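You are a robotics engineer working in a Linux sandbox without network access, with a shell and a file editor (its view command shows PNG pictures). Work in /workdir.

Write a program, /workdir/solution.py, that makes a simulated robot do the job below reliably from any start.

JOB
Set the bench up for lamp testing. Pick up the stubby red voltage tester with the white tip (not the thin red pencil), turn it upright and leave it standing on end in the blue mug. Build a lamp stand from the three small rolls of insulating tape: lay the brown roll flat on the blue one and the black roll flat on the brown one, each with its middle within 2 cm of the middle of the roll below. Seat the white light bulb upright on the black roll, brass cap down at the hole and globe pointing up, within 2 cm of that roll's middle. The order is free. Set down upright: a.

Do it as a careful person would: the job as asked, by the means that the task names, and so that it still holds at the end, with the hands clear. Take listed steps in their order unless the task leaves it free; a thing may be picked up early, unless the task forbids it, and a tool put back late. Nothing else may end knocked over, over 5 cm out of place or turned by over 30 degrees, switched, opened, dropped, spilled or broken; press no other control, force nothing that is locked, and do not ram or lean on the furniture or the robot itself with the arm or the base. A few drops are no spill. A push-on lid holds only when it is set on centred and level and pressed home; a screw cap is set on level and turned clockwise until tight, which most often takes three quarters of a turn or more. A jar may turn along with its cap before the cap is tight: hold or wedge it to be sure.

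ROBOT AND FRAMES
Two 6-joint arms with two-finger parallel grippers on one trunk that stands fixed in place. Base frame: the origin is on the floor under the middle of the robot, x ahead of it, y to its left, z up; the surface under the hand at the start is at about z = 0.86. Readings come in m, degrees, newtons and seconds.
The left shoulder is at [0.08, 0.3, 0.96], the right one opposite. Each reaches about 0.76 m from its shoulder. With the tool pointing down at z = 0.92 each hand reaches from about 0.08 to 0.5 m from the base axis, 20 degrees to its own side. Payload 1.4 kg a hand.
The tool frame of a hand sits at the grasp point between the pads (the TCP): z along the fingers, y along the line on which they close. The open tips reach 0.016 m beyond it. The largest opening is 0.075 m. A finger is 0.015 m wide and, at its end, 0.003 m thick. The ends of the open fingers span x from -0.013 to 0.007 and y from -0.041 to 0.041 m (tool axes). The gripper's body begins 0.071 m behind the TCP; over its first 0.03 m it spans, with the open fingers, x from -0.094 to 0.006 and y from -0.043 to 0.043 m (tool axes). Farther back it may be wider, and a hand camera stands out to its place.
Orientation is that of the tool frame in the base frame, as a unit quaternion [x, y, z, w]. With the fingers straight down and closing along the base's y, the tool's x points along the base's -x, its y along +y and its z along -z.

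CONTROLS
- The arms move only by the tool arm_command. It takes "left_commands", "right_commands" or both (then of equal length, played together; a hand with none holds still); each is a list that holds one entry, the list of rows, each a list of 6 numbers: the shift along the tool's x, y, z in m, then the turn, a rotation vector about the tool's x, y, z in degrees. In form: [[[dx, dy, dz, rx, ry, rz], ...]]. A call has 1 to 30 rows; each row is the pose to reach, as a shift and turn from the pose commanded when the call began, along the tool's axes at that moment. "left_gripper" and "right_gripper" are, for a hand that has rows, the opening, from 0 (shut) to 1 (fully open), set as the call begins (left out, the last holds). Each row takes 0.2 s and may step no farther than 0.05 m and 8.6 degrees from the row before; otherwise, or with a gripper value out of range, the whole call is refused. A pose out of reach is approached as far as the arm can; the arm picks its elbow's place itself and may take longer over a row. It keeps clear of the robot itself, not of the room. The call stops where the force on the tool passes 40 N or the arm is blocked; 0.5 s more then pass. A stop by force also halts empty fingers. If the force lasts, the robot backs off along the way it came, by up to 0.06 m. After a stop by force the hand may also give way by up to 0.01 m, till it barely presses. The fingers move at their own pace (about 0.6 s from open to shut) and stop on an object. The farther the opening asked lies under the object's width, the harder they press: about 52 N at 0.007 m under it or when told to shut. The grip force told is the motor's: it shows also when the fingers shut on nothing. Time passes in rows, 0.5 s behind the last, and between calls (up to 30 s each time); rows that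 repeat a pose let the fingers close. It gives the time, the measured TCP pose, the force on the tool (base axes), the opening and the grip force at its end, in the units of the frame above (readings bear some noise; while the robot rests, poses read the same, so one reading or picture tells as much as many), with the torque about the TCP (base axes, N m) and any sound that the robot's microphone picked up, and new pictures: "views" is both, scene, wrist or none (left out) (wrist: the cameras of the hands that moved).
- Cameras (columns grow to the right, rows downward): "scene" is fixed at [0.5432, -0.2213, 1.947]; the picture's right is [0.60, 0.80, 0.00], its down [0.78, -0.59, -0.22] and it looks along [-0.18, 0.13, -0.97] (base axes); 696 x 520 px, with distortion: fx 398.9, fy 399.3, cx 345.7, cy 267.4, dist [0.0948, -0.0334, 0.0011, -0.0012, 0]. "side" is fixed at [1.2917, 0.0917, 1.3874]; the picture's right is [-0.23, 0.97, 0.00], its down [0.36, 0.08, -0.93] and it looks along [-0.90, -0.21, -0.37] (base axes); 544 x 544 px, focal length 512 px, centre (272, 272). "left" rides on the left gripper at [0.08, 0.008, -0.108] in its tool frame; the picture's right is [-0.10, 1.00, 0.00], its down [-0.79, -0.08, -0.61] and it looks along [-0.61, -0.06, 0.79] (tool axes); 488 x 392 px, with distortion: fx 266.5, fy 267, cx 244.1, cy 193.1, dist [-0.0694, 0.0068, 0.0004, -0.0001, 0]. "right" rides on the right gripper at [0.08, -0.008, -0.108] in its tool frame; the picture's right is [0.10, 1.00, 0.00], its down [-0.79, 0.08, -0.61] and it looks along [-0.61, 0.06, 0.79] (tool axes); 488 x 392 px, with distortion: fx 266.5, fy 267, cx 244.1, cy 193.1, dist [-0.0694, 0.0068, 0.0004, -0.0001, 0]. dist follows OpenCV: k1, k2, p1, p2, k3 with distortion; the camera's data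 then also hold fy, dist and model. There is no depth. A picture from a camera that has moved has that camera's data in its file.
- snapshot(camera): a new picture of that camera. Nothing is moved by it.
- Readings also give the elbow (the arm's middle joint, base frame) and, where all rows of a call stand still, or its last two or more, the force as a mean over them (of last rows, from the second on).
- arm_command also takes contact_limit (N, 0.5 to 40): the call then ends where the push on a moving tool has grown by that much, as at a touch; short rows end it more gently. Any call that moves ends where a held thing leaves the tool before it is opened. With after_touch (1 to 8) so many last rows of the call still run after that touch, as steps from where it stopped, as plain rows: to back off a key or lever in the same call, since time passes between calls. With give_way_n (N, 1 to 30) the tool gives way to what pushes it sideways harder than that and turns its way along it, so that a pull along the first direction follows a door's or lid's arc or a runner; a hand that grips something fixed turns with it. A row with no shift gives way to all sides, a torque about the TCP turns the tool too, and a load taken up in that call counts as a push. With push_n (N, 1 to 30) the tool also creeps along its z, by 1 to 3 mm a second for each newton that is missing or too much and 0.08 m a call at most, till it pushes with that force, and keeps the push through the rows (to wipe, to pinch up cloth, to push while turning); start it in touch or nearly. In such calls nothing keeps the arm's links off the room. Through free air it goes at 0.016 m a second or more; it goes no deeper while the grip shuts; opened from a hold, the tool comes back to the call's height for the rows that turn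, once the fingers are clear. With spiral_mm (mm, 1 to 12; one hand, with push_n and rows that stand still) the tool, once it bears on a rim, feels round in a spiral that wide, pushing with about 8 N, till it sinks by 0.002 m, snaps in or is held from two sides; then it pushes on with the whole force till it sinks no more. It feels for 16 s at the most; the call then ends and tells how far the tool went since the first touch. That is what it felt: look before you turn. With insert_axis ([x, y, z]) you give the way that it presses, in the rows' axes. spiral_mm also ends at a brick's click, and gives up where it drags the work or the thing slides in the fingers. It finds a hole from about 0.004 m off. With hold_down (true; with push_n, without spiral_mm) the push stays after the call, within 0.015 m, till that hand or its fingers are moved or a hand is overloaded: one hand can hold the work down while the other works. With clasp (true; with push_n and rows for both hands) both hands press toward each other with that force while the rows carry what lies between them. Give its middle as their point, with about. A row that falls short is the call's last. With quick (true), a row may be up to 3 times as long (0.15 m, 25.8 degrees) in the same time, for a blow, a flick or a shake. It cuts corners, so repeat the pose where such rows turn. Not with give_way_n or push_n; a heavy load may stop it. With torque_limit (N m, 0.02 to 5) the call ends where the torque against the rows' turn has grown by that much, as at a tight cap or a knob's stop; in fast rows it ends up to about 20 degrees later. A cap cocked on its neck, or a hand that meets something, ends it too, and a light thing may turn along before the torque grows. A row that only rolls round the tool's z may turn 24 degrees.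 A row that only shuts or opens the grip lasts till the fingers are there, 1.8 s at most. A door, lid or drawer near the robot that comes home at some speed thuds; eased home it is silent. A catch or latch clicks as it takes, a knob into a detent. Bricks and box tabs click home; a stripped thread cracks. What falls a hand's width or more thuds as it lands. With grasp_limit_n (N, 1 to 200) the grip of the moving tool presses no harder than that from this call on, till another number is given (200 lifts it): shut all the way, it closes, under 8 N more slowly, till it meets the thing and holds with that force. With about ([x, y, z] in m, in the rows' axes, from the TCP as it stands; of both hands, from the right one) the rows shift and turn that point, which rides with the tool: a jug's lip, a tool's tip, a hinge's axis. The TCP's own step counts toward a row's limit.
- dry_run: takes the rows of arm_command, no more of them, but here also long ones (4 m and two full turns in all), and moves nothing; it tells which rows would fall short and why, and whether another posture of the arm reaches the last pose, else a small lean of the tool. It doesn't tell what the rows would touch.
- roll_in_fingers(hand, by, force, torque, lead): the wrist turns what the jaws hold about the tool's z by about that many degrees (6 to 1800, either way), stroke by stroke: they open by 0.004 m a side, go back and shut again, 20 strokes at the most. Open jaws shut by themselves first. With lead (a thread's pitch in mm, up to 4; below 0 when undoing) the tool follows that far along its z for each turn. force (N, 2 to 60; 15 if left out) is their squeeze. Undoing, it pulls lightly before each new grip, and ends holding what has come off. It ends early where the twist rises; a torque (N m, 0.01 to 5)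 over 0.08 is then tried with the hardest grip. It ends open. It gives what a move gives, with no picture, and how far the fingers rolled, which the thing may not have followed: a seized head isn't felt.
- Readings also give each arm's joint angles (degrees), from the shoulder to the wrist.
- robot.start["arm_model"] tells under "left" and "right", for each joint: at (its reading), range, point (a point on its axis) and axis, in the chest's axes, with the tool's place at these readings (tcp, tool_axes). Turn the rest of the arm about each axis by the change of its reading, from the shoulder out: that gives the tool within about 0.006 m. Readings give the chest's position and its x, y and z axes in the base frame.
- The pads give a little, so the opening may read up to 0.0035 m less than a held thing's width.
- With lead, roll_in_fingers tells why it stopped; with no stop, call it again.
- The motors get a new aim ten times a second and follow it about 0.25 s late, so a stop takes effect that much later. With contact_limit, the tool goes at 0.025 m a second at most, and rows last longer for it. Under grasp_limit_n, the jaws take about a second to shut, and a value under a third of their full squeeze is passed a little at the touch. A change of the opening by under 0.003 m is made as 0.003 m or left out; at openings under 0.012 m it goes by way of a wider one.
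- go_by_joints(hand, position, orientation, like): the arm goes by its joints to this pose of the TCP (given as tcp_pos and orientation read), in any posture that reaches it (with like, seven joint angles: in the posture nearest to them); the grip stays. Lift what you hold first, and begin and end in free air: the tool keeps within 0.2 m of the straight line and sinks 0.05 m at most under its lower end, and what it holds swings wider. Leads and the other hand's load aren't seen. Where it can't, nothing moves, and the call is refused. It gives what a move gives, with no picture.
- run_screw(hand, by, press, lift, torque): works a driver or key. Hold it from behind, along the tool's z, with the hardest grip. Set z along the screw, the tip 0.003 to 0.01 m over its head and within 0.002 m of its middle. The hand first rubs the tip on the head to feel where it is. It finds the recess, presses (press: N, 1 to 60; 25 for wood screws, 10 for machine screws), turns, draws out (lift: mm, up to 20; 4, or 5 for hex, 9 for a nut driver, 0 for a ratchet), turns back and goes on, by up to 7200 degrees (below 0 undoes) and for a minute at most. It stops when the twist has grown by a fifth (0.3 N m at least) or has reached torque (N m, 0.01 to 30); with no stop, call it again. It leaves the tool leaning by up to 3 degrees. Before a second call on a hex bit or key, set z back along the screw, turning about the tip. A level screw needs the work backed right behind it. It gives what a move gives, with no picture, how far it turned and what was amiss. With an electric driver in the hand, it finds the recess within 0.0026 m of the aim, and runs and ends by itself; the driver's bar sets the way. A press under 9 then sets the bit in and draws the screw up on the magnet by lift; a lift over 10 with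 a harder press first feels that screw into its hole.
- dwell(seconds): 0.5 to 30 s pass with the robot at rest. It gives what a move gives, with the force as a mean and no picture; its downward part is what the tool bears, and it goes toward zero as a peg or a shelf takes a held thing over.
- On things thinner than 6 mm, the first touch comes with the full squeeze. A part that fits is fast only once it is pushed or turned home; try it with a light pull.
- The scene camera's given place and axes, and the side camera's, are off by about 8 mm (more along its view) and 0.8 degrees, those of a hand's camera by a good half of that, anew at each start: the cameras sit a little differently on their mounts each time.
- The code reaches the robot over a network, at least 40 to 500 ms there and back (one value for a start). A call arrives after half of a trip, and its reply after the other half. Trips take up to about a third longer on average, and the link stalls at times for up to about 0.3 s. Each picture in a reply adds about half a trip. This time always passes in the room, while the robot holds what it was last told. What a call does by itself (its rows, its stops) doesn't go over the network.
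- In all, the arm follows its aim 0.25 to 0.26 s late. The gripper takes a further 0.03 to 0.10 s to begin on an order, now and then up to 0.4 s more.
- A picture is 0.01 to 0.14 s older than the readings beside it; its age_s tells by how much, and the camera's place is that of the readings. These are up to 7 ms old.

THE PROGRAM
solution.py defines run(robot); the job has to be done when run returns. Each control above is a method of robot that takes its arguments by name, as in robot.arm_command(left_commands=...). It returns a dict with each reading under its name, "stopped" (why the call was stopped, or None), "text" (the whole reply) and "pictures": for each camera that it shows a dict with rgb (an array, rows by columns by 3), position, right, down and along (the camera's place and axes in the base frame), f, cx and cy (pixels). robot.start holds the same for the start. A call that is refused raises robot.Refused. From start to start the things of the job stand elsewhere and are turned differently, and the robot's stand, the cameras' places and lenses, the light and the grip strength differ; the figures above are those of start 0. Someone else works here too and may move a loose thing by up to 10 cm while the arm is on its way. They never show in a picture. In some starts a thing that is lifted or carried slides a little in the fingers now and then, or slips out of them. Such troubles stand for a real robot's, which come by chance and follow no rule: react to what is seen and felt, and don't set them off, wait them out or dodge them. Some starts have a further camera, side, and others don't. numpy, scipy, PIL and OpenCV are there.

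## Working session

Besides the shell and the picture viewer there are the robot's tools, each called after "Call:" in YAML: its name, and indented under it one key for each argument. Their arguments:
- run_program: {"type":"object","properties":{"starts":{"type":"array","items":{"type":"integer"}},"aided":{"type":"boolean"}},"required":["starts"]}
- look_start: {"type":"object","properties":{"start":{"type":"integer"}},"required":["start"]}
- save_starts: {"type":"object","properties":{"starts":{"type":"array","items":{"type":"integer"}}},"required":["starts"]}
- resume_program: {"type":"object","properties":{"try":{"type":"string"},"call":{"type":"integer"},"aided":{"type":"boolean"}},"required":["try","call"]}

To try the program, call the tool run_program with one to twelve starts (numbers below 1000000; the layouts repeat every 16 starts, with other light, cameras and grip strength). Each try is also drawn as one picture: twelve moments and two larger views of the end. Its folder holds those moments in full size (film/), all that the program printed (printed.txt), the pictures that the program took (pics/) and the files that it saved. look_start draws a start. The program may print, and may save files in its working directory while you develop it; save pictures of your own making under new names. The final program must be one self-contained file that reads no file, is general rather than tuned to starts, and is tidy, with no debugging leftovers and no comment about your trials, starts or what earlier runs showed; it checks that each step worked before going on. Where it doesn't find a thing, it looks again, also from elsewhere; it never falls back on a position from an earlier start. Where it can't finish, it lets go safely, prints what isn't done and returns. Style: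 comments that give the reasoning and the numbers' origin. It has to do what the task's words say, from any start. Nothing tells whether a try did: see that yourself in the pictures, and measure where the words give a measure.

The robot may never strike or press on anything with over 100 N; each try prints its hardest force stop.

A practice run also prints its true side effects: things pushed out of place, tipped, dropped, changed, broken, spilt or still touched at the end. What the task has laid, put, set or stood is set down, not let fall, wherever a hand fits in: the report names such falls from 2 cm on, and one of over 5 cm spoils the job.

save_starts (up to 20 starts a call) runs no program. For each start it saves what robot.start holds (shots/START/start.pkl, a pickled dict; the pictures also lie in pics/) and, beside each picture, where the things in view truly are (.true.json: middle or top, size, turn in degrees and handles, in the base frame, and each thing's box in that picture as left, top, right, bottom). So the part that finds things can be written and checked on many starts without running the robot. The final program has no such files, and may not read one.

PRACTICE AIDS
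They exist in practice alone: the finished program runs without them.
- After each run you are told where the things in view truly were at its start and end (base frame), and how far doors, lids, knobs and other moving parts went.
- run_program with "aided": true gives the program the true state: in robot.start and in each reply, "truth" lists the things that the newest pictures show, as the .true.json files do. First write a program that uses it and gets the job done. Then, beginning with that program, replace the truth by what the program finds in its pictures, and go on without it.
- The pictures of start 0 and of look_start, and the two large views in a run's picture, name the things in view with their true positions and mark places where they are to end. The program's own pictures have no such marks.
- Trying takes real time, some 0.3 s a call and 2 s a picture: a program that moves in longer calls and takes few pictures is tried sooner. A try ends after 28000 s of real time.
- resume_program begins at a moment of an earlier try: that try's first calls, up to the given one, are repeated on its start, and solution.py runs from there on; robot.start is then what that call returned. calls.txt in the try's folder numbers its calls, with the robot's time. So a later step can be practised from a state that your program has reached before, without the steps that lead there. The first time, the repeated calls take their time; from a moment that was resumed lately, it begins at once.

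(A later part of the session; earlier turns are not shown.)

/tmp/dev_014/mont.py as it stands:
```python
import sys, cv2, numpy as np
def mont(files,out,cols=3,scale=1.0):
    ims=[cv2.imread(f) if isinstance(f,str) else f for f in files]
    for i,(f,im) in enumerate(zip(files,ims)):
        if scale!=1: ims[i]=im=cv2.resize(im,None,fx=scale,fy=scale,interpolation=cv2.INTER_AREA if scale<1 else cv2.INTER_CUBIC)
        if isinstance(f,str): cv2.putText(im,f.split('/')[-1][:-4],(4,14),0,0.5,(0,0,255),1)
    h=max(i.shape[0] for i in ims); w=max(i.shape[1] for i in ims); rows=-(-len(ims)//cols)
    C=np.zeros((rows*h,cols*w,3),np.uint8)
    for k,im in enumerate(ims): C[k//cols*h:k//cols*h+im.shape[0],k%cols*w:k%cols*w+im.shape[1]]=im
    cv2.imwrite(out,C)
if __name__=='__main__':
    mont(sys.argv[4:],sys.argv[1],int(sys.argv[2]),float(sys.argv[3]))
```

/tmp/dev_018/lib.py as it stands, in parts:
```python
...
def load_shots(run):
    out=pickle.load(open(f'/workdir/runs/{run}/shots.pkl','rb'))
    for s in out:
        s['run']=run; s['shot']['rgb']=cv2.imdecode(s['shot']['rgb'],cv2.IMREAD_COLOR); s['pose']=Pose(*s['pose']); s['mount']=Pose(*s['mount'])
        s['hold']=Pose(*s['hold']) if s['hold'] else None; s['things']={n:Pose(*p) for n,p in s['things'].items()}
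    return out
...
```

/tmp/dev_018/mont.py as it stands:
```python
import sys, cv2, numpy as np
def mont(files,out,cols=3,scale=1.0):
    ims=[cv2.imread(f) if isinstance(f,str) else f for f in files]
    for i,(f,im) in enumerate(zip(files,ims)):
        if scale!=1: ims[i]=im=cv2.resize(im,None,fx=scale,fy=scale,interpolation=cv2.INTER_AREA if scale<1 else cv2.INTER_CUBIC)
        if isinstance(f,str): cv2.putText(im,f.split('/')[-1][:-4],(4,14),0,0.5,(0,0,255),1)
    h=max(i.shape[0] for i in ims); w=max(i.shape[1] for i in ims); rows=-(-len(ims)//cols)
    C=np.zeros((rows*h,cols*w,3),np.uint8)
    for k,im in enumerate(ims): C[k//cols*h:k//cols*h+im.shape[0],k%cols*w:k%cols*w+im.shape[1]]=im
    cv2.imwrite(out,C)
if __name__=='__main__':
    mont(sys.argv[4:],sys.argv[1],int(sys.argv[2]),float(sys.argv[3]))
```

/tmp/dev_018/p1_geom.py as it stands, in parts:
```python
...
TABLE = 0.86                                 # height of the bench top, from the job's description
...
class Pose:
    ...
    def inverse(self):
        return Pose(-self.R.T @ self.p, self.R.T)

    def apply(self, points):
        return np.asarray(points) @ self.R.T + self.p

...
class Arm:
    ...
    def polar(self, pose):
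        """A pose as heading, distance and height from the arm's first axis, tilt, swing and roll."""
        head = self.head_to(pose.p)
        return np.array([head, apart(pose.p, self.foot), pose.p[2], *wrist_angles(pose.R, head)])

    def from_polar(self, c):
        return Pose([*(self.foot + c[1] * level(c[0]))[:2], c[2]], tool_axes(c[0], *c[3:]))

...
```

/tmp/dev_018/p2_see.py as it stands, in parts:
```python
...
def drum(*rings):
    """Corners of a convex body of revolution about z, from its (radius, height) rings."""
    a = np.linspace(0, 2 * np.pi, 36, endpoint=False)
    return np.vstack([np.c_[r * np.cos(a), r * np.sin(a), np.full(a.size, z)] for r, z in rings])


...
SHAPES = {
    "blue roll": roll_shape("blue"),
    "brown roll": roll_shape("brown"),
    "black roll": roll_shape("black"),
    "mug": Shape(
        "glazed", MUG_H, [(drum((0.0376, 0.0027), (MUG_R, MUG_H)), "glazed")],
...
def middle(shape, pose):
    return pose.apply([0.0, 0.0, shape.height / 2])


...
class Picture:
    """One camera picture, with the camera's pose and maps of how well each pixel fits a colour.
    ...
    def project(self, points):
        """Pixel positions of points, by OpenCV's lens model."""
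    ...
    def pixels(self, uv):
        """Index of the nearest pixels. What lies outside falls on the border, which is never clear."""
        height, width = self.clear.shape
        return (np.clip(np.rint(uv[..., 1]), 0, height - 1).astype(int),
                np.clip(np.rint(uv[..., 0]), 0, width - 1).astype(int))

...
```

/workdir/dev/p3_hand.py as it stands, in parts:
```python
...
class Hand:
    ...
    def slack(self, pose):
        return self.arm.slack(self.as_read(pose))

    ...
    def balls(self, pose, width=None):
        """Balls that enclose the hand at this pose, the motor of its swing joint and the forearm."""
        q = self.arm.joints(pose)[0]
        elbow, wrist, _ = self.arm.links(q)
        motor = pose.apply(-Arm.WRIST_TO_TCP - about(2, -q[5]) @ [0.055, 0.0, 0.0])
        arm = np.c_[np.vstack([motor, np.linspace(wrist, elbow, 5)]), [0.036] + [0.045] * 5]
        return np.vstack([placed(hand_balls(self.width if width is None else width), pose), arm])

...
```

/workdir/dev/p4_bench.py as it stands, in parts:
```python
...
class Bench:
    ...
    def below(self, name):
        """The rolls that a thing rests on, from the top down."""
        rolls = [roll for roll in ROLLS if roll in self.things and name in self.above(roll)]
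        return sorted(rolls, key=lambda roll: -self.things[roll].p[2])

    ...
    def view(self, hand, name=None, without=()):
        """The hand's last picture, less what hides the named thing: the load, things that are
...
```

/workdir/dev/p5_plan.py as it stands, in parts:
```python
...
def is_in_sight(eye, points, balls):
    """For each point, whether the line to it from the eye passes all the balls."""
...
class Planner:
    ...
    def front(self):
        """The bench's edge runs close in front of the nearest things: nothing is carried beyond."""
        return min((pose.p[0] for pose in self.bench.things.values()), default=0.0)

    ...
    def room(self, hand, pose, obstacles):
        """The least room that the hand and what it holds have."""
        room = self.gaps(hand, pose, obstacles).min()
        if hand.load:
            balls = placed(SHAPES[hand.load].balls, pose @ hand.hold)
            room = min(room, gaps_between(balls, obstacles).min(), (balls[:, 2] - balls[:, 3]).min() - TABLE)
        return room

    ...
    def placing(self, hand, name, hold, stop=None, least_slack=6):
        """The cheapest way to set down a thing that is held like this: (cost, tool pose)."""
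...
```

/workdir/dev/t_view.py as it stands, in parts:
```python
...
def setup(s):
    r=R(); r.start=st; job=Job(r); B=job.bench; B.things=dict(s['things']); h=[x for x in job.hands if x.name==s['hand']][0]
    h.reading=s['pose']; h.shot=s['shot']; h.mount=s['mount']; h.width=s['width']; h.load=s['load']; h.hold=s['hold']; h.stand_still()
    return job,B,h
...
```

Call:
run_program:
  starts: [204,220,208,209,212,215,219,223]
  aided: true

```text
start 204: the program ran to its end; ended at 358 s after 186 calls; force stops 0; side effects: none; picture: runs/022_start204/film.png
truly, at the start (base frame, m): voltage pen middle [0.475, 0.277, 0.87], turned -30.0 degrees; mug middle [0.487, 0.092, 0.907], turned -112.0 degrees; roll of insulating tape middle [0.543, -0.241, 0.869], turned 12.0 degrees; roll of insulating tape middle [0.637, -0.137, 0.869], turned -116.0 degrees; roll of insulating tape middle [0.487, -0.076, 0.869], turned -172.0 degrees; lamp marked a middle [0.747, -0.325, 0.906], turned 35.0 degrees; voltage pen power switch middle [0.445, 0.295, 0.884], turned to -7.0 degrees (shut -7.0, open 7.0); right rail screw middle [0.791, 0.22, 0.903], slid to 0.0 (shut 0.0, open 0.016); carcass rail middle [0.8, 0.3, 0.878], turned -93.0 degrees; left rail screw middle [0.799, 0.38, 0.903], slid to 0.0 (shut 0.0, open 0.016); right rail bracket middle [0.804, 0.22, 0.903], turned to -0.0 degrees (shut 0.0, open 90.0); left rail bracket middle [0.812, 0.379, 0.903], turned to -0.0 degrees (shut 0.0, open 90.0); front leg plate middle [0.78, -0.52, 0.877], turned -90.0 degrees; left dowel middle [0.794, 0.09, 0.906], slid to 0.0 (shut 0.0, open 0.012)
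truly, at the end (base frame, m): voltage pen middle [0.504, 0.1, 0.942], turned -136.0 degrees; mug middle [0.487, 0.092, 0.907], turned -112.0 degrees; roll of insulating tape middle [0.639, -0.138, 0.888], turned 21.0 degrees; roll of insulating tape middle [0.637, -0.137, 0.869], turned -116.0 degrees; roll of insulating tape middle [0.642, -0.138, 0.907], turned 171.0 degrees; lamp marked a middle [0.64, -0.135, 0.963], turned 56.0 degrees
truly, parts that move: voltage pen power switch turns from -7 (shut) to 7 (open) degrees: -7 at the start, -7 to -7 on the way, -7 at the end; right rail screw slides from 0 (shut) to 16 (open) mm: 0 at the start, 0 to 0 on the way, 0 at the end; left rail screw slides from 0 (shut) to 16 (open) mm: 0 at the start, 0 to 0 on the way, 0 at the end; right rail bracket turns from 0 (shut) to 90 (open) degrees: -0 at the start, -0 to -0 on the way, -0 at the end; left rail bracket turns from 0 (shut) to 90 (open) degrees: -0 at the start, -0 to -0 on the way, -0 at the end; left dowel slides from 0 (shut) to 12 (open) mm: 0 at the start, 0 to 0 on the way, 0 at the end; right dowel slides from 0 (shut) to 12 (open) mm: 0 at the start, 0 to 0 on the way, 0 at the end; hot glue gun trigger slides from 0 (shut) to 8 (open) mm: -0 at the start, -0 to -0 on the way, -0 at the end
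While trying to stand the voltage tester in the mug: the tester has moved.
While trying to lay the black roll on the brown one: the black roll slipped out of the fingers.
The bench is set up for lamp testing.

start 220: the program ran to its end; ended at 234 s after 144 calls; force stops 0; side effects: none; picture: runs/022_start220/film.png
truly, at the start (base frame, m): voltage pen middle [0.475, 0.277, 0.87], turned -30.0 degrees; mug middle [0.487, 0.092, 0.907], turned -112.0 degrees; roll of insulating tape middle [0.543, -0.241, 0.869], turned 12.0 degrees; roll of insulating tape middle [0.637, -0.137, 0.869], turned -116.0 degrees; roll of insulating tape middle [0.487, -0.076, 0.869], turned -172.0 degrees; lamp marked a middle [0.747, -0.325, 0.906], turned 35.0 degrees; voltage pen power switch middle [0.445, 0.295, 0.884], turned to -7.0 degrees (shut -7.0, open 7.0); right rail screw middle [0.791, 0.22, 0.903], slid to 0.0 (shut 0.0, open 0.016); carcass rail middle [0.8, 0.3, 0.878], turned -93.0 degrees; right rail bracket middle [0.804, 0.22, 0.903], turned to -0.0 degrees (shut 0.0, open 90.0); front leg plate middle [0.78, -0.52, 0.877], turned -90.0 degrees; left dowel middle [0.794, 0.09, 0.906], slid to 0.0 (shut 0.0, open 0.012)
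truly, at the end (base frame, m): voltage pen middle [0.481, 0.117, 0.939], turned 148.0 degrees; mug middle [0.487, 0.092, 0.907], turned -111.0 degrees; roll of insulating tape middle [0.642, -0.134, 0.888], turned 22.0 degrees; roll of insulating tape middle [0.637, -0.137, 0.869], turned -116.0 degrees; roll of insulating tape middle [0.645, -0.135, 0.907], turned 178.0 degrees; lamp marked a middle [0.643, -0.136, 0.963], turned 55.0 degrees
truly, parts that move: voltage pen power switch turns from -7 (shut) to 7 (open) degrees: -7 at the start, -7 to -7 on the way, -7 at the end; right rail screw slides from 0 (shut) to 16 (open) mm: 0 at the start, 0 to 0 on the way, 0 at the end; right rail bracket turns from 0 (shut) to 90 (open) degrees: -0 at the start, -0 to -0 on the way, -0 at the end; left dowel slides from 0 (shut) to 12 (open) mm: 0 at the start, 0 to 0 on the way, 0 at the end; left rail screw slides from 0 (shut) to 16 (open) mm: 0 at the start, 0 to 0 on the way, 0 at the end; left rail bracket turns from 0 (shut) to 90 (open) degrees: -0 at the start, -0 to -0 on the way, -0 at the end; right dowel slides from 0 (shut) to 12 (open) mm: 0 at the start, 0 to 0 on the way, 0 at the end; hot glue gun trigger slides from 0 (shut) to 8 (open) mm: -0 at the start, -0 to -0 on the way, -0 at the end
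The bench is set up for lamp testing.

start 208: the program ran to its end; ended at 298 s after 160 calls; force stops 0; side effects: none; picture: runs/022_start208/film.png
truly, at the start (base frame, m): voltage pen middle [0.495, 0.206, 0.87], turned -32.0 degrees; mug middle [0.541, 0.058, 0.907], turned -49.0 degrees; roll of insulating tape middle [0.532, -0.203, 0.869], turned -6.0 degrees; roll of insulating tape middle [0.57, -0.078, 0.869], turned 121.0 degrees; roll of insulating tape middle [0.435, -0.219, 0.869], turned -99.0 degrees; lamp marked a middle [0.7, -0.334, 0.906], turned -115.0 degrees; voltage pen power switch middle [0.465, 0.225, 0.884], turned to -7.0 degrees (shut -7.0, open 7.0); right rail screw middle [0.791, 0.22, 0.903], slid to 0.0 (shut 0.0, open 0.016); carcass rail middle [0.8, 0.3, 0.878], turned -93.0 degrees; left rail screw middle [0.799, 0.38, 0.903], slid to 0.0 (shut 0.0, open 0.016); right rail bracket middle [0.804, 0.22, 0.903], turned to -0.0 degrees (shut 0.0, open 90.0); left rail bracket middle [0.812, 0.379, 0.903], turned to -0.0 degrees (shut 0.0, open 90.0); front leg plate middle [0.78, -0.52, 0.877], turned -90.0 degrees; left dowel middle [0.794, 0.09, 0.906], slid to 0.0 (shut 0.0, open 0.012)
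truly, at the end (base frame, m): voltage pen middle [0.513, 0.08, 0.942], turned 153.0 degrees; mug middle [0.541, 0.058, 0.907], turned -49.0 degrees; roll of insulating tape middle [0.57, -0.077, 0.888], turned 4.0 degrees; roll of insulating tape middle [0.57, -0.078, 0.869], turned 121.0 degrees; roll of insulating tape middle [0.571, -0.076, 0.907], turned -89.0 degrees; lamp marked a middle [0.571, -0.074, 0.963], turned -96.0 degrees
truly, parts that move: voltage pen power switch turns from -7 (shut) to 7 (open) degrees: -7 at the start, -7 to -7 on the way, -7 at the end; right rail screw slides from 0 (shut) to 16 (open) mm: 0 at the start, 0 to 0 on the way, 0 at the end; left rail screw slides from 0 (shut) to 16 (open) mm: 0 at the start, 0 to 0 on the way, 0 at the end; right rail bracket turns from 0 (shut) to 90 (open) degrees: -0 at the start, -0 to -0 on the way, -0 at the end; left rail bracket turns from 0 (shut) to 90 (open) degrees: -0 at the start, -0 to -0 on the way, -0 at the end; left dowel slides from 0 (shut) to 12 (open) mm: 0 at the start, 0 to 0 on the way, 0 at the end; right dowel slides from 0 (shut) to 12 (open) mm: 0 at the start, 0 to 0 on the way, 0 at the end
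The bench is set up for lamp testing.

start 209: the program ran to its end; ended at 318 s after 180 calls; force stops 0; side effects: none; picture: runs/022_start209/film.png
truly, at the start (base frame, m): voltage pen middle [0.486, 0.214, 0.87], turned 23.0 degrees; mug middle [0.607, 0.072, 0.907], turned 2.0 degrees; roll of insulating tape middle [0.551, -0.267, 0.869], turned 6.0 degrees; roll of insulating tape middle [0.581, -0.045, 0.869], turned -75.0 degrees; roll of insulating tape middle [0.438, -0.013, 0.869], turned -34.0 degrees; lamp marked a middle [0.723, -0.22, 0.906], turned -33.0 degrees; voltage pen power switch middle [0.454, 0.2, 0.884], turned to -7.0 degrees (shut -7.0, open 7.0); right rail screw middle [0.791, 0.22, 0.903], slid to 0.0 (shut 0.0, open 0.016); carcass rail middle [0.8, 0.3, 0.878], turned -93.0 degrees; right rail bracket middle [0.804, 0.22, 0.903], turned to -0.0 degrees (shut 0.0, open 90.0); front leg plate middle [0.78, -0.52, 0.877], turned -90.0 degrees; left dowel middle [0.794, 0.09, 0.906], slid to 0.0 (shut 0.0, open 0.012)
truly, at the end (base frame, m): voltage pen middle [0.576, 0.076, 0.939], turned 154.0 degrees; mug middle [0.607, 0.072, 0.907], turned 3.0 degrees; roll of insulating tape middle [0.577, -0.039, 0.888], turned 59.0 degrees; roll of insulating tape middle [0.579, -0.044, 0.869], turned -76.0 degrees; roll of insulating tape middle [0.577, -0.037, 0.907], turned -18.0 degrees; lamp marked a middle [0.575, -0.036, 0.963], turned -3.0 degrees
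truly, parts that move: voltage pen power switch turns from -7 (shut) to 7 (open) degrees: -7 at the start, -7 to -7 on the way, -7 at the end; right rail screw slides from 0 (shut) to 16 (open) mm: 0 at the start, 0 to 0 on the way, 0 at the end; right rail bracket turns from 0 (shut) to 90 (open) degrees: -0 at the start, -0 to -0 on the way, -0 at the end; left dowel slides from 0 (shut) to 12 (open) mm: 0 at the start, 0 to 0 on the way, 0 at the end; left rail screw slides from 0 (shut) to 16 (open) mm: 0 at the start, 0 to 0 on the way, 0 at the end; left rail bracket turns from 0 (shut) to 90 (open) degrees: -0 at the start, -0 to -0 on the way, -0 at the end; right dowel slides from 0 (shut) to 12 (open) mm: 0 at the start, 0 to 0 on the way, 0 at the end
While trying to stand the voltage tester in the mug: the tester has moved.
The bench is set up for lamp testing.

start 212: the program ran to its end; ended at 285 s after 144 calls; force stops 0; side effects: none; picture: runs/022_start212/film.png
truly, at the start (base frame, m): voltage pen middle [0.4, 0.147, 0.87], turned -58.0 degrees; mug middle [0.589, 0.181, 0.907], turned 14.0 degrees; roll of insulating tape middle [0.386, -0.229, 0.869], turned 91.0 degrees; roll of insulating tape middle [0.512, -0.035, 0.869], turned -11.0 degrees; roll of insulating tape middle [0.392, -0.048, 0.869], turned 4.0 degrees; lamp marked a middle [0.587, -0.172, 0.906], turned 103.0 degrees; voltage pen power switch middle [0.381, 0.177, 0.884], turned to -7.0 degrees (shut -7.0, open 7.0); right rail screw middle [0.741, 0.27, 0.903], slid to 0.0 (shut 0.0, open 0.016); carcass rail middle [0.75, 0.35, 0.878], turned -93.0 degrees; right rail bracket middle [0.754, 0.27, 0.903], turned to -0.0 degrees (shut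 0.0, open 90.0); left rail screw middle [0.749, 0.43, 0.903], slid to 0.0 (shut 0.0, open 0.016); left dowel middle [0.744, 0.14, 0.906], slid to 0.0 (shut 0.0, open 0.012); left rail bracket middle [0.762, 0.429, 0.903], turned to -0.0 degrees (shut 0.0, open 90.0); dowelled rail middle [0.75, 0.07, 0.878], turned -85.0 degrees
truly, at the end (base frame, m): voltage pen middle [0.57, 0.179, 0.942], turned -55.0 degrees; mug middle [0.589, 0.181, 0.907], turned 14.0 degrees; roll of insulating tape middle [0.513, -0.034, 0.888], turned 120.0 degrees; roll of insulating tape middle [0.512, -0.035, 0.869], turned -11.0 degrees; roll of insulating tape middle [0.514, -0.03, 0.907], turned -14.0 degrees; lamp marked a middle [0.516, -0.028, 0.963], turned 122.0 degrees
truly, parts that move: voltage pen power switch turns from -7 (shut) to 7 (open) degrees: -7 at the start, -7 to -7 on the way, -7 at the end; right rail screw slides from 0 (shut) to 16 (open) mm: 0 at the start, 0 to 0 on the way, 0 at the end; right rail bracket turns from 0 (shut) to 90 (open) degrees: -0 at the start, -0 to -0 on the way, -0 at the end; left rail screw slides from 0 (shut) to 16 (open) mm: 0 at the start, 0 to 0 on the way, 0 at the end; left dowel slides from 0 (shut) to 12 (open) mm: 0 at the start, 0 to 0 on the way, 0 at the end; left rail bracket turns from 0 (shut) to 90 (open) degrees: -0 at the start, -0 to -0 on the way, -0 at the end; right dowel slides from 0 (shut) to 12 (open) mm: 0 at the start, 0 to 0 on the way, 0 at the end
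While trying to stand the voltage tester in the mug: the tester has moved.
The bench is set up for lamp testing.

start 215: the program ran to its end; ended at 266 s after 156 calls; force stops 0; side effects: none; picture: runs/022_start215/film.png
truly, at the start (base frame, m): voltage pen middle [0.5, 0.183, 0.87], turned 61.0 degrees; mug middle [0.62, 0.025, 0.907], turned 44.0 degrees; roll of insulating tape middle [0.467, -0.32, 0.869], turned 77.0 degrees; roll of insulating tape middle [0.565, -0.113, 0.869], turned 13.0 degrees; roll of insulating tape middle [0.453, -0.019, 0.869], turned 40.0 degrees; lamp marked a middle [0.635, -0.272, 0.906], turned 112.0 degrees; voltage pen power switch middle [0.483, 0.153, 0.884], turned to -7.0 degrees (shut -7.0, open 7.0); right rail screw middle [0.791, 0.22, 0.903], slid to 0.0 (shut 0.0, open 0.016); carcass rail middle [0.8, 0.3, 0.878], turned -93.0 degrees; left rail screw middle [0.799, 0.38, 0.903], slid to 0.0 (shut 0.0, open 0.016); right rail bracket middle [0.804, 0.22, 0.903], turned to -0.0 degrees (shut 0.0, open 90.0); left rail bracket middle [0.812, 0.379, 0.903], turned to -0.0 degrees (shut 0.0, open 90.0); front leg plate middle [0.78, -0.52, 0.877], turned -90.0 degrees; left dowel middle [0.794, 0.09, 0.906], slid to 0.0 (shut 0.0, open 0.012)
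truly, at the end (base frame, m): voltage pen middle [0.613, 0.006, 0.942], turned 103.0 degrees; mug middle [0.62, 0.025, 0.907], turned 44.0 degrees; roll of insulating tape middle [0.566, -0.114, 0.888], turned 118.0 degrees; roll of insulating tape middle [0.565, -0.113, 0.869], turned 13.0 degrees; roll of insulating tape middle [0.565, -0.116, 0.907], turned 45.0 degrees; lamp marked a middle [0.565, -0.115, 0.963], turned 132.0 degrees
truly, parts that move: voltage pen power switch turns from -7 (shut) to 7 (open) degrees: -7 at the start, -7 to -7 on the way, -7 at the end; right rail screw slides from 0 (shut) to 16 (open) mm: 0 at the start, 0 to 0 on the way, 0 at the end; left rail screw slides from 0 (shut) to 16 (open) mm: 0 at the start, 0 to 0 on the way, 0 at the end; right rail bracket turns from 0 (shut) to 90 (open) degrees: -0 at the start, -0 to -0 on the way, -0 at the end; left rail bracket turns from 0 (shut) to 90 (open) degrees: -0 at the start, -0 to -0 on the way, -0 at the end; left dowel slides from 0 (shut) to 12 (open) mm: 0 at the start, 0 to 0 on the way, 0 at the end; right dowel slides from 0 (shut) to 12 (open) mm: 0 at the start, 0 to 0 on the way, 0 at the end
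While trying to stand the voltage tester in the mug: the tester has moved.
The bench is set up for lamp testing.

start 219: the program ran to its end; ended at 258 s after 141 calls; force stops 0; side effects: none; picture: runs/022_start219/film.png
truly, at the start (base frame, m): voltage pen middle [0.547, 0.276, 0.87], turned -170.0 degrees; mug middle [0.589, 0.144, 0.907], turned 50.0 degrees; roll of insulating tape middle [0.484, -0.331, 0.869], turned 63.0 degrees; roll of insulating tape middle [0.546, -0.087, 0.869], turned 18.0 degrees; roll of insulating tape middle [0.42, -0.016, 0.869], turned -157.0 degrees; lamp marked a middle [0.699, -0.272, 0.906], turned 180.0 degrees; voltage pen power switch middle [0.582, 0.282, 0.884], turned to -7.0 degrees (shut -7.0, open 7.0); front leg plate middle [0.73, -0.52, 0.877], turned -90.0 degrees; drawer front middle [0.75, 0.66, 0.869], turned -86.0 degrees; left rail bracket middle [0.762, 0.379, 0.903], turned to -0.0 degrees (shut 0.0, open 90.0); right dowel middle [0.756, -0.05, 0.906], slid to 0.0 (shut 0.0, open 0.012); carcass rail middle [0.75, 0.3, 0.878], turned -93.0 degrees
truly, at the end (base frame, m): voltage pen middle [0.579, 0.133, 0.942], turned 83.0 degrees; mug middle [0.589, 0.144, 0.907], turned 50.0 degrees; roll of insulating tape middle [0.546, -0.087, 0.888], turned 82.0 degrees; roll of insulating tape middle [0.546, -0.087, 0.869], turned 18.0 degrees; roll of insulating tape middle [0.547, -0.088, 0.907], turned -167.0 degrees; lamp marked a middle [0.547, -0.088, 0.963], turned -160.0 degrees
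truly, parts that move: voltage pen power switch turns from -7 (shut) to 7 (open) degrees: -7 at the start, -7 to -7 on the way, -7 at the end; left rail bracket turns from 0 (shut) to 90 (open) degrees: -0 at the start, -0 to -0 on the way, -0 at the end; right dowel slides from 0 (shut) to 12 (open) mm: 0 at the start, 0 to 0 on the way, 0 at the end; right rail screw slides from 0 (shut) to 16 (open) mm: 0 at the start, 0 to 0 on the way, 0 at the end; right rail bracket turns from 0 (shut) to 90 (open) degrees: -0 at the start, -0 to -0 on the way, -0 at the end; left dowel slides from 0 (shut) to 12 (open) mm: 0 at the start, 0 to 0 on the way, 0 at the end; left rail screw slides from 0 (shut) to 16 (open) mm: 0 at the start, 0 to 0 on the way, 0 at the end
While trying to lay the brown roll on the blue one: the brown roll has moved.
The bench is set up for lamp testing.

start 223: the program ran to its end; ended at 417 s after 206 calls; force stops 0; side effects: none; picture: runs/022_start223/film.png
truly, at the start (base frame, m): voltage pen middle [0.464, 0.185, 0.87], turned -20.0 degrees; mug middle [0.497, 0.068, 0.907], turned -169.0 degrees; roll of insulating tape middle [0.392, -0.196, 0.869], turned 74.0 degrees; roll of insulating tape middle [0.655, -0.153, 0.869], turned 76.0 degrees; roll of insulating tape middle [0.448, -0.031, 0.869], turned 5.0 degrees; lamp marked a middle [0.566, -0.21, 0.906], turned -93.0 degrees; voltage pen power switch middle [0.431, 0.197, 0.884], turned to -7.0 degrees (shut -7.0, open 7.0); carcass rail middle [0.75, 0.3, 0.878], turned -93.0 degrees; right rail screw middle [0.741, 0.22, 0.903], slid to 0.0 (shut 0.0, open 0.016); left rail screw middle [0.749, 0.38, 0.903], slid to 0.0 (shut 0.0, open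 0.016); right rail bracket middle [0.754, 0.22, 0.903], turned to -0.0 degrees (shut 0.0, open 90.0); left rail bracket middle [0.762, 0.379, 0.903], turned to -0.0 degrees (shut 0.0, open 90.0); front leg plate middle [0.73, -0.52, 0.877], turned -90.0 degrees; left dowel middle [0.744, 0.09, 0.906], slid to 0.0 (shut 0.0, open 0.012); right dowel middle [0.756, -0.05, 0.906], slid to 0.0 (shut 0.0, open 0.012)
truly, at the end (base frame, m): voltage pen middle [0.524, 0.064, 0.942], turned -178.0 degrees; mug middle [0.497, 0.068, 0.907], turned -169.0 degrees; roll of insulating tape middle [0.658, -0.152, 0.888], turned 64.0 degrees; roll of insulating tape middle [0.655, -0.153, 0.869], turned 76.0 degrees; roll of insulating tape middle [0.661, -0.151, 0.907], turned -25.0 degrees; lamp marked a middle [0.662, -0.15, 0.963], turned -91.0 degrees
truly, parts that move: voltage pen power switch turns from -7 (shut) to 7 (open) degrees: -7 at the start, -7 to -7 on the way, -7 at the end; right rail screw slides from 0 (shut) to 16 (open) mm: 0 at the start, 0 to 0 on the way, 0 at the end; left rail screw slides from 0 (shut) to 16 (open) mm: 0 at the start, 0 to 0 on the way, 0 at the end; right rail bracket turns from 0 (shut) to 90 (open) degrees: -0 at the start, -0 to -0 on the way, -0 at the end; left rail bracket turns from 0 (shut) to 90 (open) degrees: -0 at the start, -0 to -0 on the way, -0 at the end; left dowel slides from 0 (shut) to 12 (open) mm: 0 at the start, 0 to 0 on the way, 0 at the end; right dowel slides from 0 (shut) to 12 (open) mm: 0 at the start, 0 to 0 on the way, 0 at the end; hot glue gun trigger slides from 0 (shut) to 8 (open) mm: -0 at the start, -0 to -0 on the way, -0 at the end
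While trying to seat the bulb on the black roll: the bulb has moved.
The bench is set up for lamp testing.
```

```bash
cd /workdir; python dev/t_entry.py 022; for r in runs/022_*; do echo $r $(grep -a "look mug" $r/log.txt 2>/dev/null | head -3 | sed 's/.*rel \(\[[^]]*\]\).*scores/\1/' | cut -c1-36| tr '\n' '|'); done; for r in runs/022_*; do echo "== $r"; grep -a -B7 "TROUBLE" $r/log.txt | grep -a "TRUTH\|TROUBLE\|look" | cut -c1-110 | tail -8; done 2>&1
```

```text
022_start208 out 6 side -1 dist 235 [  36.  -109.5  205.3] 0.86
022_start212 out -3 side 4 dist 280 [ 47.9  91.7 259.9] 0.85
022_start204 out -2 side -4 dist 210 [153.  -82.  118.8] 0.33
022_start223 out -1 side -4 dist 241 [  39.9 -100.2  215.2] 0.84
022_start215 out -4 side -1 dist 271 [ -32.  -104.2  247.6] 0.86
022_start209 out 2 side -2 dist 219 [ 32.2  67.6 206. ] 0.94
022_start219 out -1 side 2 dist 238 [-117.7 -118.3  169.5] 0.83
022_start220 out 2 side -1 dist 234 [ 28.4 -91.2 214. ] 0.83
8 mean [-0.1 -0.8] sd [3.1 2.6]
runs/022_start204 [153. -82. 118.8] mug:0.33 WIDE-m|[126.1 0.5 22.3] mug:0.36|
runs/022_start208 [ 36. -109.5 205.3] mug:0.86|[125.6 0.6 33.6] mug:0.47 blu:0.|
runs/022_start209 [ 32.2 67.6 206. ] mug:0.94 blu:0.|[112.5 0.4 36.4] mug:0.45 blu:0.|
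runs/022_start212 [ 47.9 91.7 259.9] mug:0.85 blu:0.|[134.3 0.5 37.3] mug:0.36|
runs/022_start215 [ -32. -104.2 247.6] mug:0.86 bla|[113.5 1.5 39.9] mug:0.50 blu:0.|
runs/022_start219 [-117.7 -118.3 169.5] mug:0.83|[-96.4 -0.1 83.6] mug:0.75 blu:0.|
runs/022_start220 [ 28.4 -91.2 214. ] mug:0.83|[125. 1.2 16. ] mug:0.43|
runs/022_start223 [ 39.9 -100.2 215.2] mug:0.84 bla|[125.3 0.8 27.3] mug:0.42|
== runs/022_start204
[9 31]       TRUTH voltage [0.488, 0.204, 0.87] yaw -36.0 tilt 0 [0.86, 0.88]
[11 33] look tester moved None at [411.4 328.4 870. ] rel [70.9  0.7 36.9] shift [-2.  10.9 -3.3] twist [-0.3 
[11 33] TROUBLE the tester has moved
[113 235] look black roll moved 0.2 at [484.2 -63.3 860. ] rel [ 6.3  0.1 37.9] shift [-3.4  7.6 -3.8] twist [
[115 237] look black roll moved 0.5 at [484.  -63.8 860. ] rel [ 5.9 -0.3 17.4] shift [-3.6  7.3 -4.9] twist [
[116 239]       TRUTH roll of [0.487, -0.075, 0.87] yaw -172.0 tilt 0 [0.86, 0.879]
[117 242]       TRUTH roll of [0.479, -0.078, 0.869] yaw -178.0 tilt 0 [0.86, 0.879]
[118 242] TROUBLE the black roll slipped out of the fingers
== runs/022_start208
== runs/022_start209
[8 26] look tester moved 0.8 at [411.3 196.2 870. ] rel [ 53.4 -12.4 151.3] shift [-7.1  7.9 -1.3] twist [-0.9
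[9 30]       TRUTH voltage [0.486, 0.151, 0.87] yaw 12.0 tilt 0 [0.86, 0.88]
[10 31]       TRUTH voltage [0.486, 0.124, 0.87] yaw 7.0 tilt 0 [0.86, 0.88]
[11 32] look tester moved None at [411.3 196.2 870. ] rel [72.3  0.3 41.5] shift [-7.1  7.9 -2.8] twist [-0.9 
[11 32] TROUBLE the tester has moved
== runs/022_start212
[8 29] look tester moved 0.3 at [360.7 212.2 870. ] rel [ 40.  -27.7 117.7] shift [-5.4  4.4 -4.3] twist [ 1.6
[9 33]       TRUTH voltage [0.44, 0.069, 0.87] yaw -58.0 tilt 0 [0.86, 0.88]
[11 35] look tester moved None at [360.7 212.2 870. ] rel [72.1 -0.5 36.9] shift [-5.1  4.1 -5.2] twist [ 1.6 
[11 35] TROUBLE the tester has moved
== runs/022_start215
[8 29] look tester moved 0.3 at [461.1 130.4 870. ] rel [ 20.1 -79.8 134.8] shift [ 2.8 11.4 -3.4] twist [2.8 
[9 34]       TRUTH voltage [0.463, 0.246, 0.87] yaw 68.0 tilt 0 [0.86, 0.88]
[10 35]       TRUTH voltage [0.457, 0.257, 0.87] yaw 70.0 tilt 0 [0.86, 0.88]
[11 36] look tester moved None at [461.1 130.4 870. ] rel [72.9  0.9 48.3] shift [ 2.5 11.3 -3.4] twist [2.8 1
[11 36] TROUBLE the tester has moved
== runs/022_start219
[43 100] look brown roll moved 1.0 at [ 488.2 -326.4  860. ] rel [ 24.  -11.3 152.1] shift [1.9 4.5 5.4] twist
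[44 103]       TRUTH roll of [0.505, -0.272, 0.87] yaw 62.0 tilt 0 [0.86, 0.879]
[45 104]       TRUTH roll of [0.505, -0.272, 0.869] yaw 62.0 tilt 0 [0.86, 0.879]
[47 106] look brown roll moved None at [ 488.2 -326.4  860. ] rel [-7.2 -0.1 57.1] shift [2.4 4.6 5.1] twist [
[47 106] TROUBLE the brown roll has moved
== runs/022_start220
== runs/022_start223
[159 319] look bulb moved 0.5 at [ 572.8 -379.8  860. ] rel [ 56.   -0.6 174.5] shift [ 0.9 -9.6  9.3] twist [
[160 322]       TRUTH lamp ma [0.524, -0.422, 0.907] yaw -122.0 tilt 0 [0.86, 0.953]
[161 323]       TRUTH lamp ma [0.524, -0.422, 0.906] yaw -122.0 tilt 0 [0.86, 0.953]
[162 324] look bulb moved None at [ 572.8 -379.8  860. ] rel [57.7  0.6 99.3] shift [-0.6 -9.5 11.4] twist [ 0
[162 324] TROUBLE the bulb has moved
```

```bash
cd /workdir/dev; grep -a -B8 -A12 "look mug" ../runs/022_start204/log.txt | cut -c1-190 | head -40; cat > /tmp/t.py <<'E'
import sys; sys.path.insert(0,'/workdir/dev')
from t_view import *
S=load_shots('022_start204')
k=[i for i,s in enumerate(S) if s['tag']=='look' and s['name']=='mug']
s=[s for s in S[:k[0]] if s['tag']=='hold' and s['load']=='tester'][-2]
job,B,hand=setup(s); near=job.placing(hand)[2]; self=job.planner; bench=B; names=['mug']; margin=0.005
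print('front',self.front(),hand.arm.polar(near))
picture, obstacles, others = bench.view(hand), bench.balls(), bench.balls(but=names + bench.below(names[0]))
corners = np.vstack([bench.things[name].apply(SHAPES[name].corners()[::7]) for name in names])
corners = (corners[:, None] + drum((margin + 0.006, 0.0))[::9]).reshape(-1, 3)
start, now, ranked = hand.arm.polar(near), hand.pose, []
for back, side, up, dip in itertools.product(np.arange(0, 0.19, 0.03), np.arange(-0.12, 0.13, 0.04),np.arange(-0.03, 0.16, 0.03), np.arange(-15,max(31,start[3]-20),15)):
    pose = hand.arm.from_polar(start + [math.degrees(side / start[1]), -back, up, -dip, 0, 0])
    if hand.slack(pose) < 6: continue
    eye = (pose @ hand.mount).p
    seen = picture.clear[picture.pixels(picture.project((now @ pose.inverse()).apply(corners)))]
    seen = (seen * is_in_sight(eye, corners, others)).mean()
    x=middle(SHAPES[hand.load],pose@hand.hold)[0]
    fr=5 * max(0.0, self.front() + 0.04 - x)
    cost = math.hypot(back, side, up) + 0.0015 * abs(dip) + 0.5 * (1 - seen)+up+fr
    ranked.append((cost,seen,back,side,up,dip,x,pose))
for e in sorted(ranked,key=lambda e:e[0])[:25]: print('c%.2f seen%.2f b%.2f s%.2f u%.2f d%d x%.3f'%e[:-1],'room %.3f'%self.room(hand,e[-1],obstacles))
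cv2.imwrite('/workdir/v/a.png',np.asarray(S[k[0]]['shot']['rgb'])[:,:,::-1])
E
python /tmp/t.py
```

```text
[53 139]       TRUTH voltage [0.49, 0.365, 0.87] yaw 81.0 tilt 0 [0.86, 0.88]
[53 139]   grip 0.0 -> 23.2 N 40.6 F [-4.5, -1.6, 0.6]
[54 141]       TRUTH voltage [0.489, 0.366, 0.892] yaw 81.0 tilt 0 [0.882, 0.902]
[55 142] hold tester True pad in thing [  1.    0.2 104. ] lean 86.2 side 0.1 w 23.2
[56 142] survey 0.14 ['blu', 'bro', 'bla', 'mug', 'bul']  blu:0.97 bro:0.98 bla:0.94 gla:0.82 whi:0.92
[57 147]       TRUTH voltage [0.504, 0.185, 1.025] yaw -10.0 tilt 56 [0.957, 1.093]
[57 147]   travel left [ 520.5  194.6 1058.5] [49.2  2.5 -0.4] spare 97 miss [ 2.1 -0.1  3.5]
[58 148] hold tester False pad in thing [  1.    0.2 104. ] lean 86.2 side 0.1 w 23.2
[58 148] look mug moved 0.0 at [491.2 120.5 860. ] rel [153.  -82.  118.8] shift [ 0.6 12.2  2.8] twist [-0.1 -0.9 -1.3] scores  mug:0.33 WIDE-mug:0.00
[59 151]       TRUTH voltage [0.497, 0.105, 1.052] yaw -9.0 tilt 87 [0.976, 1.127]
[59 151]   travel left [ 496.2  118.5 1088.5] [79.2  2.5 -0.4] spare 199 miss [ 0.8 -0.5  2.7]
[60 152]   settle calls 1 miss [ 0.9 -0.5  2.8] rot [-0.2 -0.9  0. ] lag [0. 0. 0.] F [4.2, -1.1, -0.1]
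[61 153] hold tester False pad in thing [  1.    0.2 104. ] lean 86.2 side 0.1 w 23.2
[62 153] survey 0.14 ['blu', 'bro', 'bla', 'bul']  blu:0.96 bro:0.98 bla:0.94 gla:0.44 WIDE-mug:0.00 whi:0.92
[63 154]   settle calls 1 miss [ 0.9 -0.5  2.8] rot [-0.3 -1.  -0.2] lag [0. 0. 0.] F [3.7, -1.7, 1.7]
[64 158]       TRUTH voltage [0.497, 0.105, 0.954] yaw -10.0 tilt 86 [0.878, 1.03]
[64 158]   settle calls 1 miss [1.3 0.3 3.5] rot [-0.4 -1.  -0.1] lag [0. 0. 0.] F [-0.6, 0.1, 2.7]
[65 159] look mug moved None at [491.2 120.5 860. ] rel [126.1   0.5  22.3] shift [-0.4 12.2  3.9] twist [-0.1 -0.9 -1.3] scores  mug:0.36
[66 159] survey 0.14 ['blu', 'bro', 'bla', 'bul']  blu:0.96 bro:0.98 bla:0.94 gla:0.00 WIDE-mug:0.00 whi:0.92
[67 161]       TRUTH voltage [0.499, 0.104, 0.943] yaw -10.0 tilt 86 [0.868, 1.019]
[67 161]   settle calls 1 miss [ 1.3 -0.8  3.9] rot [-0.4 -1.1 -0.2] lag [0. 0. 0.] F [-0.2, -1.1, 2.3]
[68 162]       TRUTH voltage [0.503, 0.102, 0.942] yaw 10.0 tilt 89 [0.867, 1.018]
[69 163]   release tester foot [499.3 117.1 873. ] F [-0.6, -0.5, 3.8]
[70 165]   grip 0.0482 -> 48.3 N 0.0 F [-0.4, 0.5, 2.3]
[73 174]   travel left [ 186.9  571.6 1020. ] [15. -0.  0.] spare 123 miss [0.9 0.3 1.6]
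[74 174] survey None ['blu', 'bro', 'bla', 'mug', 'bul', 'tes']  blu:0.97 bro:0.98 bla:0.94 gla:0.81 whi:0.92 blu[ 633.1 -125.3  860. ] bro[ 538.7 -227.7  860. ] bla[484.3 -63.2 860. ] mug[4
[74 174] plan brown roll ('right', 'cost 0.8', array([40. ,  0.9, -1.1]), 'stop', None)
[74 174] ===== brown roll 
[75 181]   travel right [ 444.7 -242.7  995.4] [40.   1.  -1.1] spare 166 miss [ 1.4 -0.2 -2.7]
[76 181] survey 0.14 ['blu', 'bro', 'bla', 'mug', 'bul']  blu:0.97 bro:0.89 bla:0.94 gla:0.84 whi:0.92
front 0.4755219484479729 [-22.6   0.5   1.1  79.2   2.5  -0.4]
c0.53 seen0.00 b0.00 s0.04 u-0.03 d0 x0.514 room 0.002
c0.54 seen0.18 b0.00 s0.08 u-0.03 d30 x0.510 room 0.045
c0.54 seen0.00 b0.00 s0.04 u-0.03 d-15 x0.521 room 0.008
c0.55 seen0.00 b0.00 s0.04 u0.00 d0 x0.514 room 0.031
c0.56 seen0.00 b0.00 s0.08 u-0.03 d0 x0.524 room 0.032
c0.56 seen0.25 b0.00 s0.08 u-0.03 d45 x0.503 room 0.062
c0.56 seen0.00 b0.00 s0.04 u0.00 d-15 x0.521 room 0.035
c0.57 seen0.02 b0.00 s0.08 u-0.03 d15 x0.517 room 0.034
c0.57 seen0.00 b0.00 s0.00 u-0.03 d-15 x0.506 room 0.005
c0.57 seen0.00 b0.00 s0.00 u0.00 d-15 x0.506 room 0.034
c0.57 seen0.52 b0.03 s0.08 u-0.03 d45 x0.474 room 0.077
c0.58 seen0.00 b0.00 s0.08 u-0.03 d-15 x0.531 room 0.038
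c0.58 seen0.00 b0.00 s0.00 u-0.03 d0 x0.500 room 0.018
c0.58 seen0.00 b0.00 s0.00 u0.00 d0 x0.500 room 0.040
c0.58 seen0.00 b0.00 s0.08 u0.00 d0 x0.524 room 0.049
c0.59 seen0.00 b0.00 s0.04 u-0.03 d15 x0.506 room 0.008
c0.59 seen0.00 b0.00 s0.04 u0.03 d0 x0.514 room 0.061
c0.59 seen0.09 b0.00 s0.12 u-0.03 d30 x0.517 room 0.076
c0.59 seen0.00 b0.00 s0.12 u-0.03 d0 x0.531 room 0.069
c0.60 seen0.18 b0.00 s0.12 u-0.03 d45 x0.510 room 0.087
c0.60 seen0.09 b0.00 s0.04 u-0.03 d30 x0.500 room 0.024
c0.60 seen0.00 b0.00 s0.04 u0.03 d-15 x0.521 room 0.064
c0.60 seen0.00 b0.00 s0.08 u0.00 d-15 x0.531 room 0.055
c0.60 seen0.00 b0.00 s0.08 u0.00 d15 x0.517 room 0.053
c0.60 seen0.02 b0.00 s0.12 u-0.03 d15 x0.524 room 0.069
```

View /workdir/v/a.png

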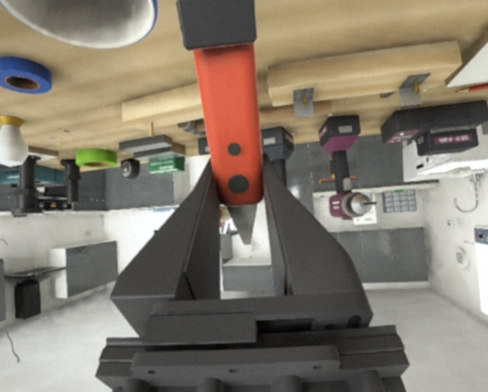

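```bash
cd /workdir/dev; cat > /tmp/t.py <<'E'
import sys; sys.path.insert(0,'/workdir/dev')
from lib import *
for s in sorted(int(os.path.basename(d)) for d in glob.glob('/workdir/shots/*'))[:40]:
    st=pickle.load(open(f'/workdir/shots/{s}/start.pkl','rb')); T={}
    for f in sorted(glob.glob(f'/workdir/shots/{s}/pics/*.true.json')):
        for t in json.load(open(f))['things']:
            if t['name'].startswith(('roll','lamp','mug','voltage pen')) and 'switch' not in t['name']: T[t['name']+str(t['centre'])]=t['centre']
    P=Picture(st['pictures']['scene']); bare=cv2.medianBlur(P.colours['wood'],5)
    xs=np.arange(0.1,0.6,0.005); out=[]
    for y in (-0.1,0.0,0.1,0.45):
        v=bare[P.pixels(P.project(np.c_[xs,np.full(xs.size,y),np.full(xs.size,TABLE)]))]>0.4
        out.append(''.join('#' if a else '.' for a in v[::2]))
    mug=[v for k,v in T.items() if k.startswith('mug')][0]
    print(s,'mug %.2f min %.2f'%(mug[0],min(v[0] for v in T.values())),*out[1:3])
E
python /tmp/t.py
```

```text
0 mug 0.54 min 0.43 ................................################## ................................#########.......##
1 mug 0.61 min 0.44 .....................................############# ..............................##################..
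2 mug 0.57 min 0.48 ...................................##############. ...................................#########......
3 mug 0.71 min 0.49 ....................................#....######### ....................................##############
4 mug 0.59 min 0.39 .........................###...#######.......##### .........................#########################
5 mug 0.64 min 0.46 ..............................###################. ..............................##########...#######
6 mug 0.67 min 0.45 ................................#########......### ................................##################
7 mug 0.62 min 0.45 .......................##########....#########.... .......................###########################
8 mug 0.68 min 0.46 .......................#####.##################### .......................#####.#####################
9 mug 0.65 min 0.41 .........................#####.......############# ..........................########################
10 mug 0.68 min 0.43 ...................................############### .............................#####################
11 mug 0.59 min 0.42 .........................####......############### .........................###################......
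12 mug 0.49 min 0.47 .............................##################### .............................######.........######
13 mug 0.60 min 0.40 .....................#########################.... .....................#############....############
14 mug 0.62 min 0.44 .......................######.#################### .......................######..###################
15 mug 0.50 min 0.39 ...........................####################### ...........................##############.....####
16 mug 0.54 min 0.43 ...............................################### ...............................########.........##
17 mug 0.61 min 0.44 .....................................############# ...............................##############.....
18 mug 0.57 min 0.48 ..................................##############.. ..................................##########......
19 mug 0.71 min 0.49 ...................................############### ...................................###############
20 mug 0.59 min 0.39 .......................########################### .......................########...################
21 mug 0.64 min 0.46 ...........................####################### ...........................###############...#####
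22 mug 0.67 min 0.45 ...........................#############.......### ..........................########################
23 mug 0.62 min 0.45 ...............................###.....#########.. ...............................###################
24 mug 0.68 min 0.46 .........................#####.################### .........................#########################
26 mug 0.68 min 0.43 ...........................##.......############## ...........................#######################
27 mug 0.59 min 0.42 .........................###.......############### .........................#####################....
28 mug 0.49 min 0.47 ...............................################### ...............................####..........#####
29 mug 0.60 min 0.40 ...........................###################.... ...........................##########....#########
30 mug 0.62 min 0.44 ....................############################## ....................######..####################..
31 mug 0.50 min 0.39 ..........................#######.....############ ..........................############.........###
32 mug 0.54 min 0.43 .............................##################### .............................############.........
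33 mug 0.61 min 0.44 ..............................##....############## ..............................##############......
34 mug 0.57 min 0.48 ...................................############### ...................................#########......
35 mug 0.71 min 0.49 ...................................############### ..................................################
36 mug 0.59 min 0.39 .....................###################..######## .....................###########..################
37 mug 0.64 min 0.46 ..........................#####################... ..........................#############...########
38 mug 0.67 min 0.45 ..........................###############......### ..........................########################
39 mug 0.62 min 0.45 ......................#.####..###.......########.. ......................######..####################
40 mug 0.68 min 0.46 ........................########################## ........................##########################
```

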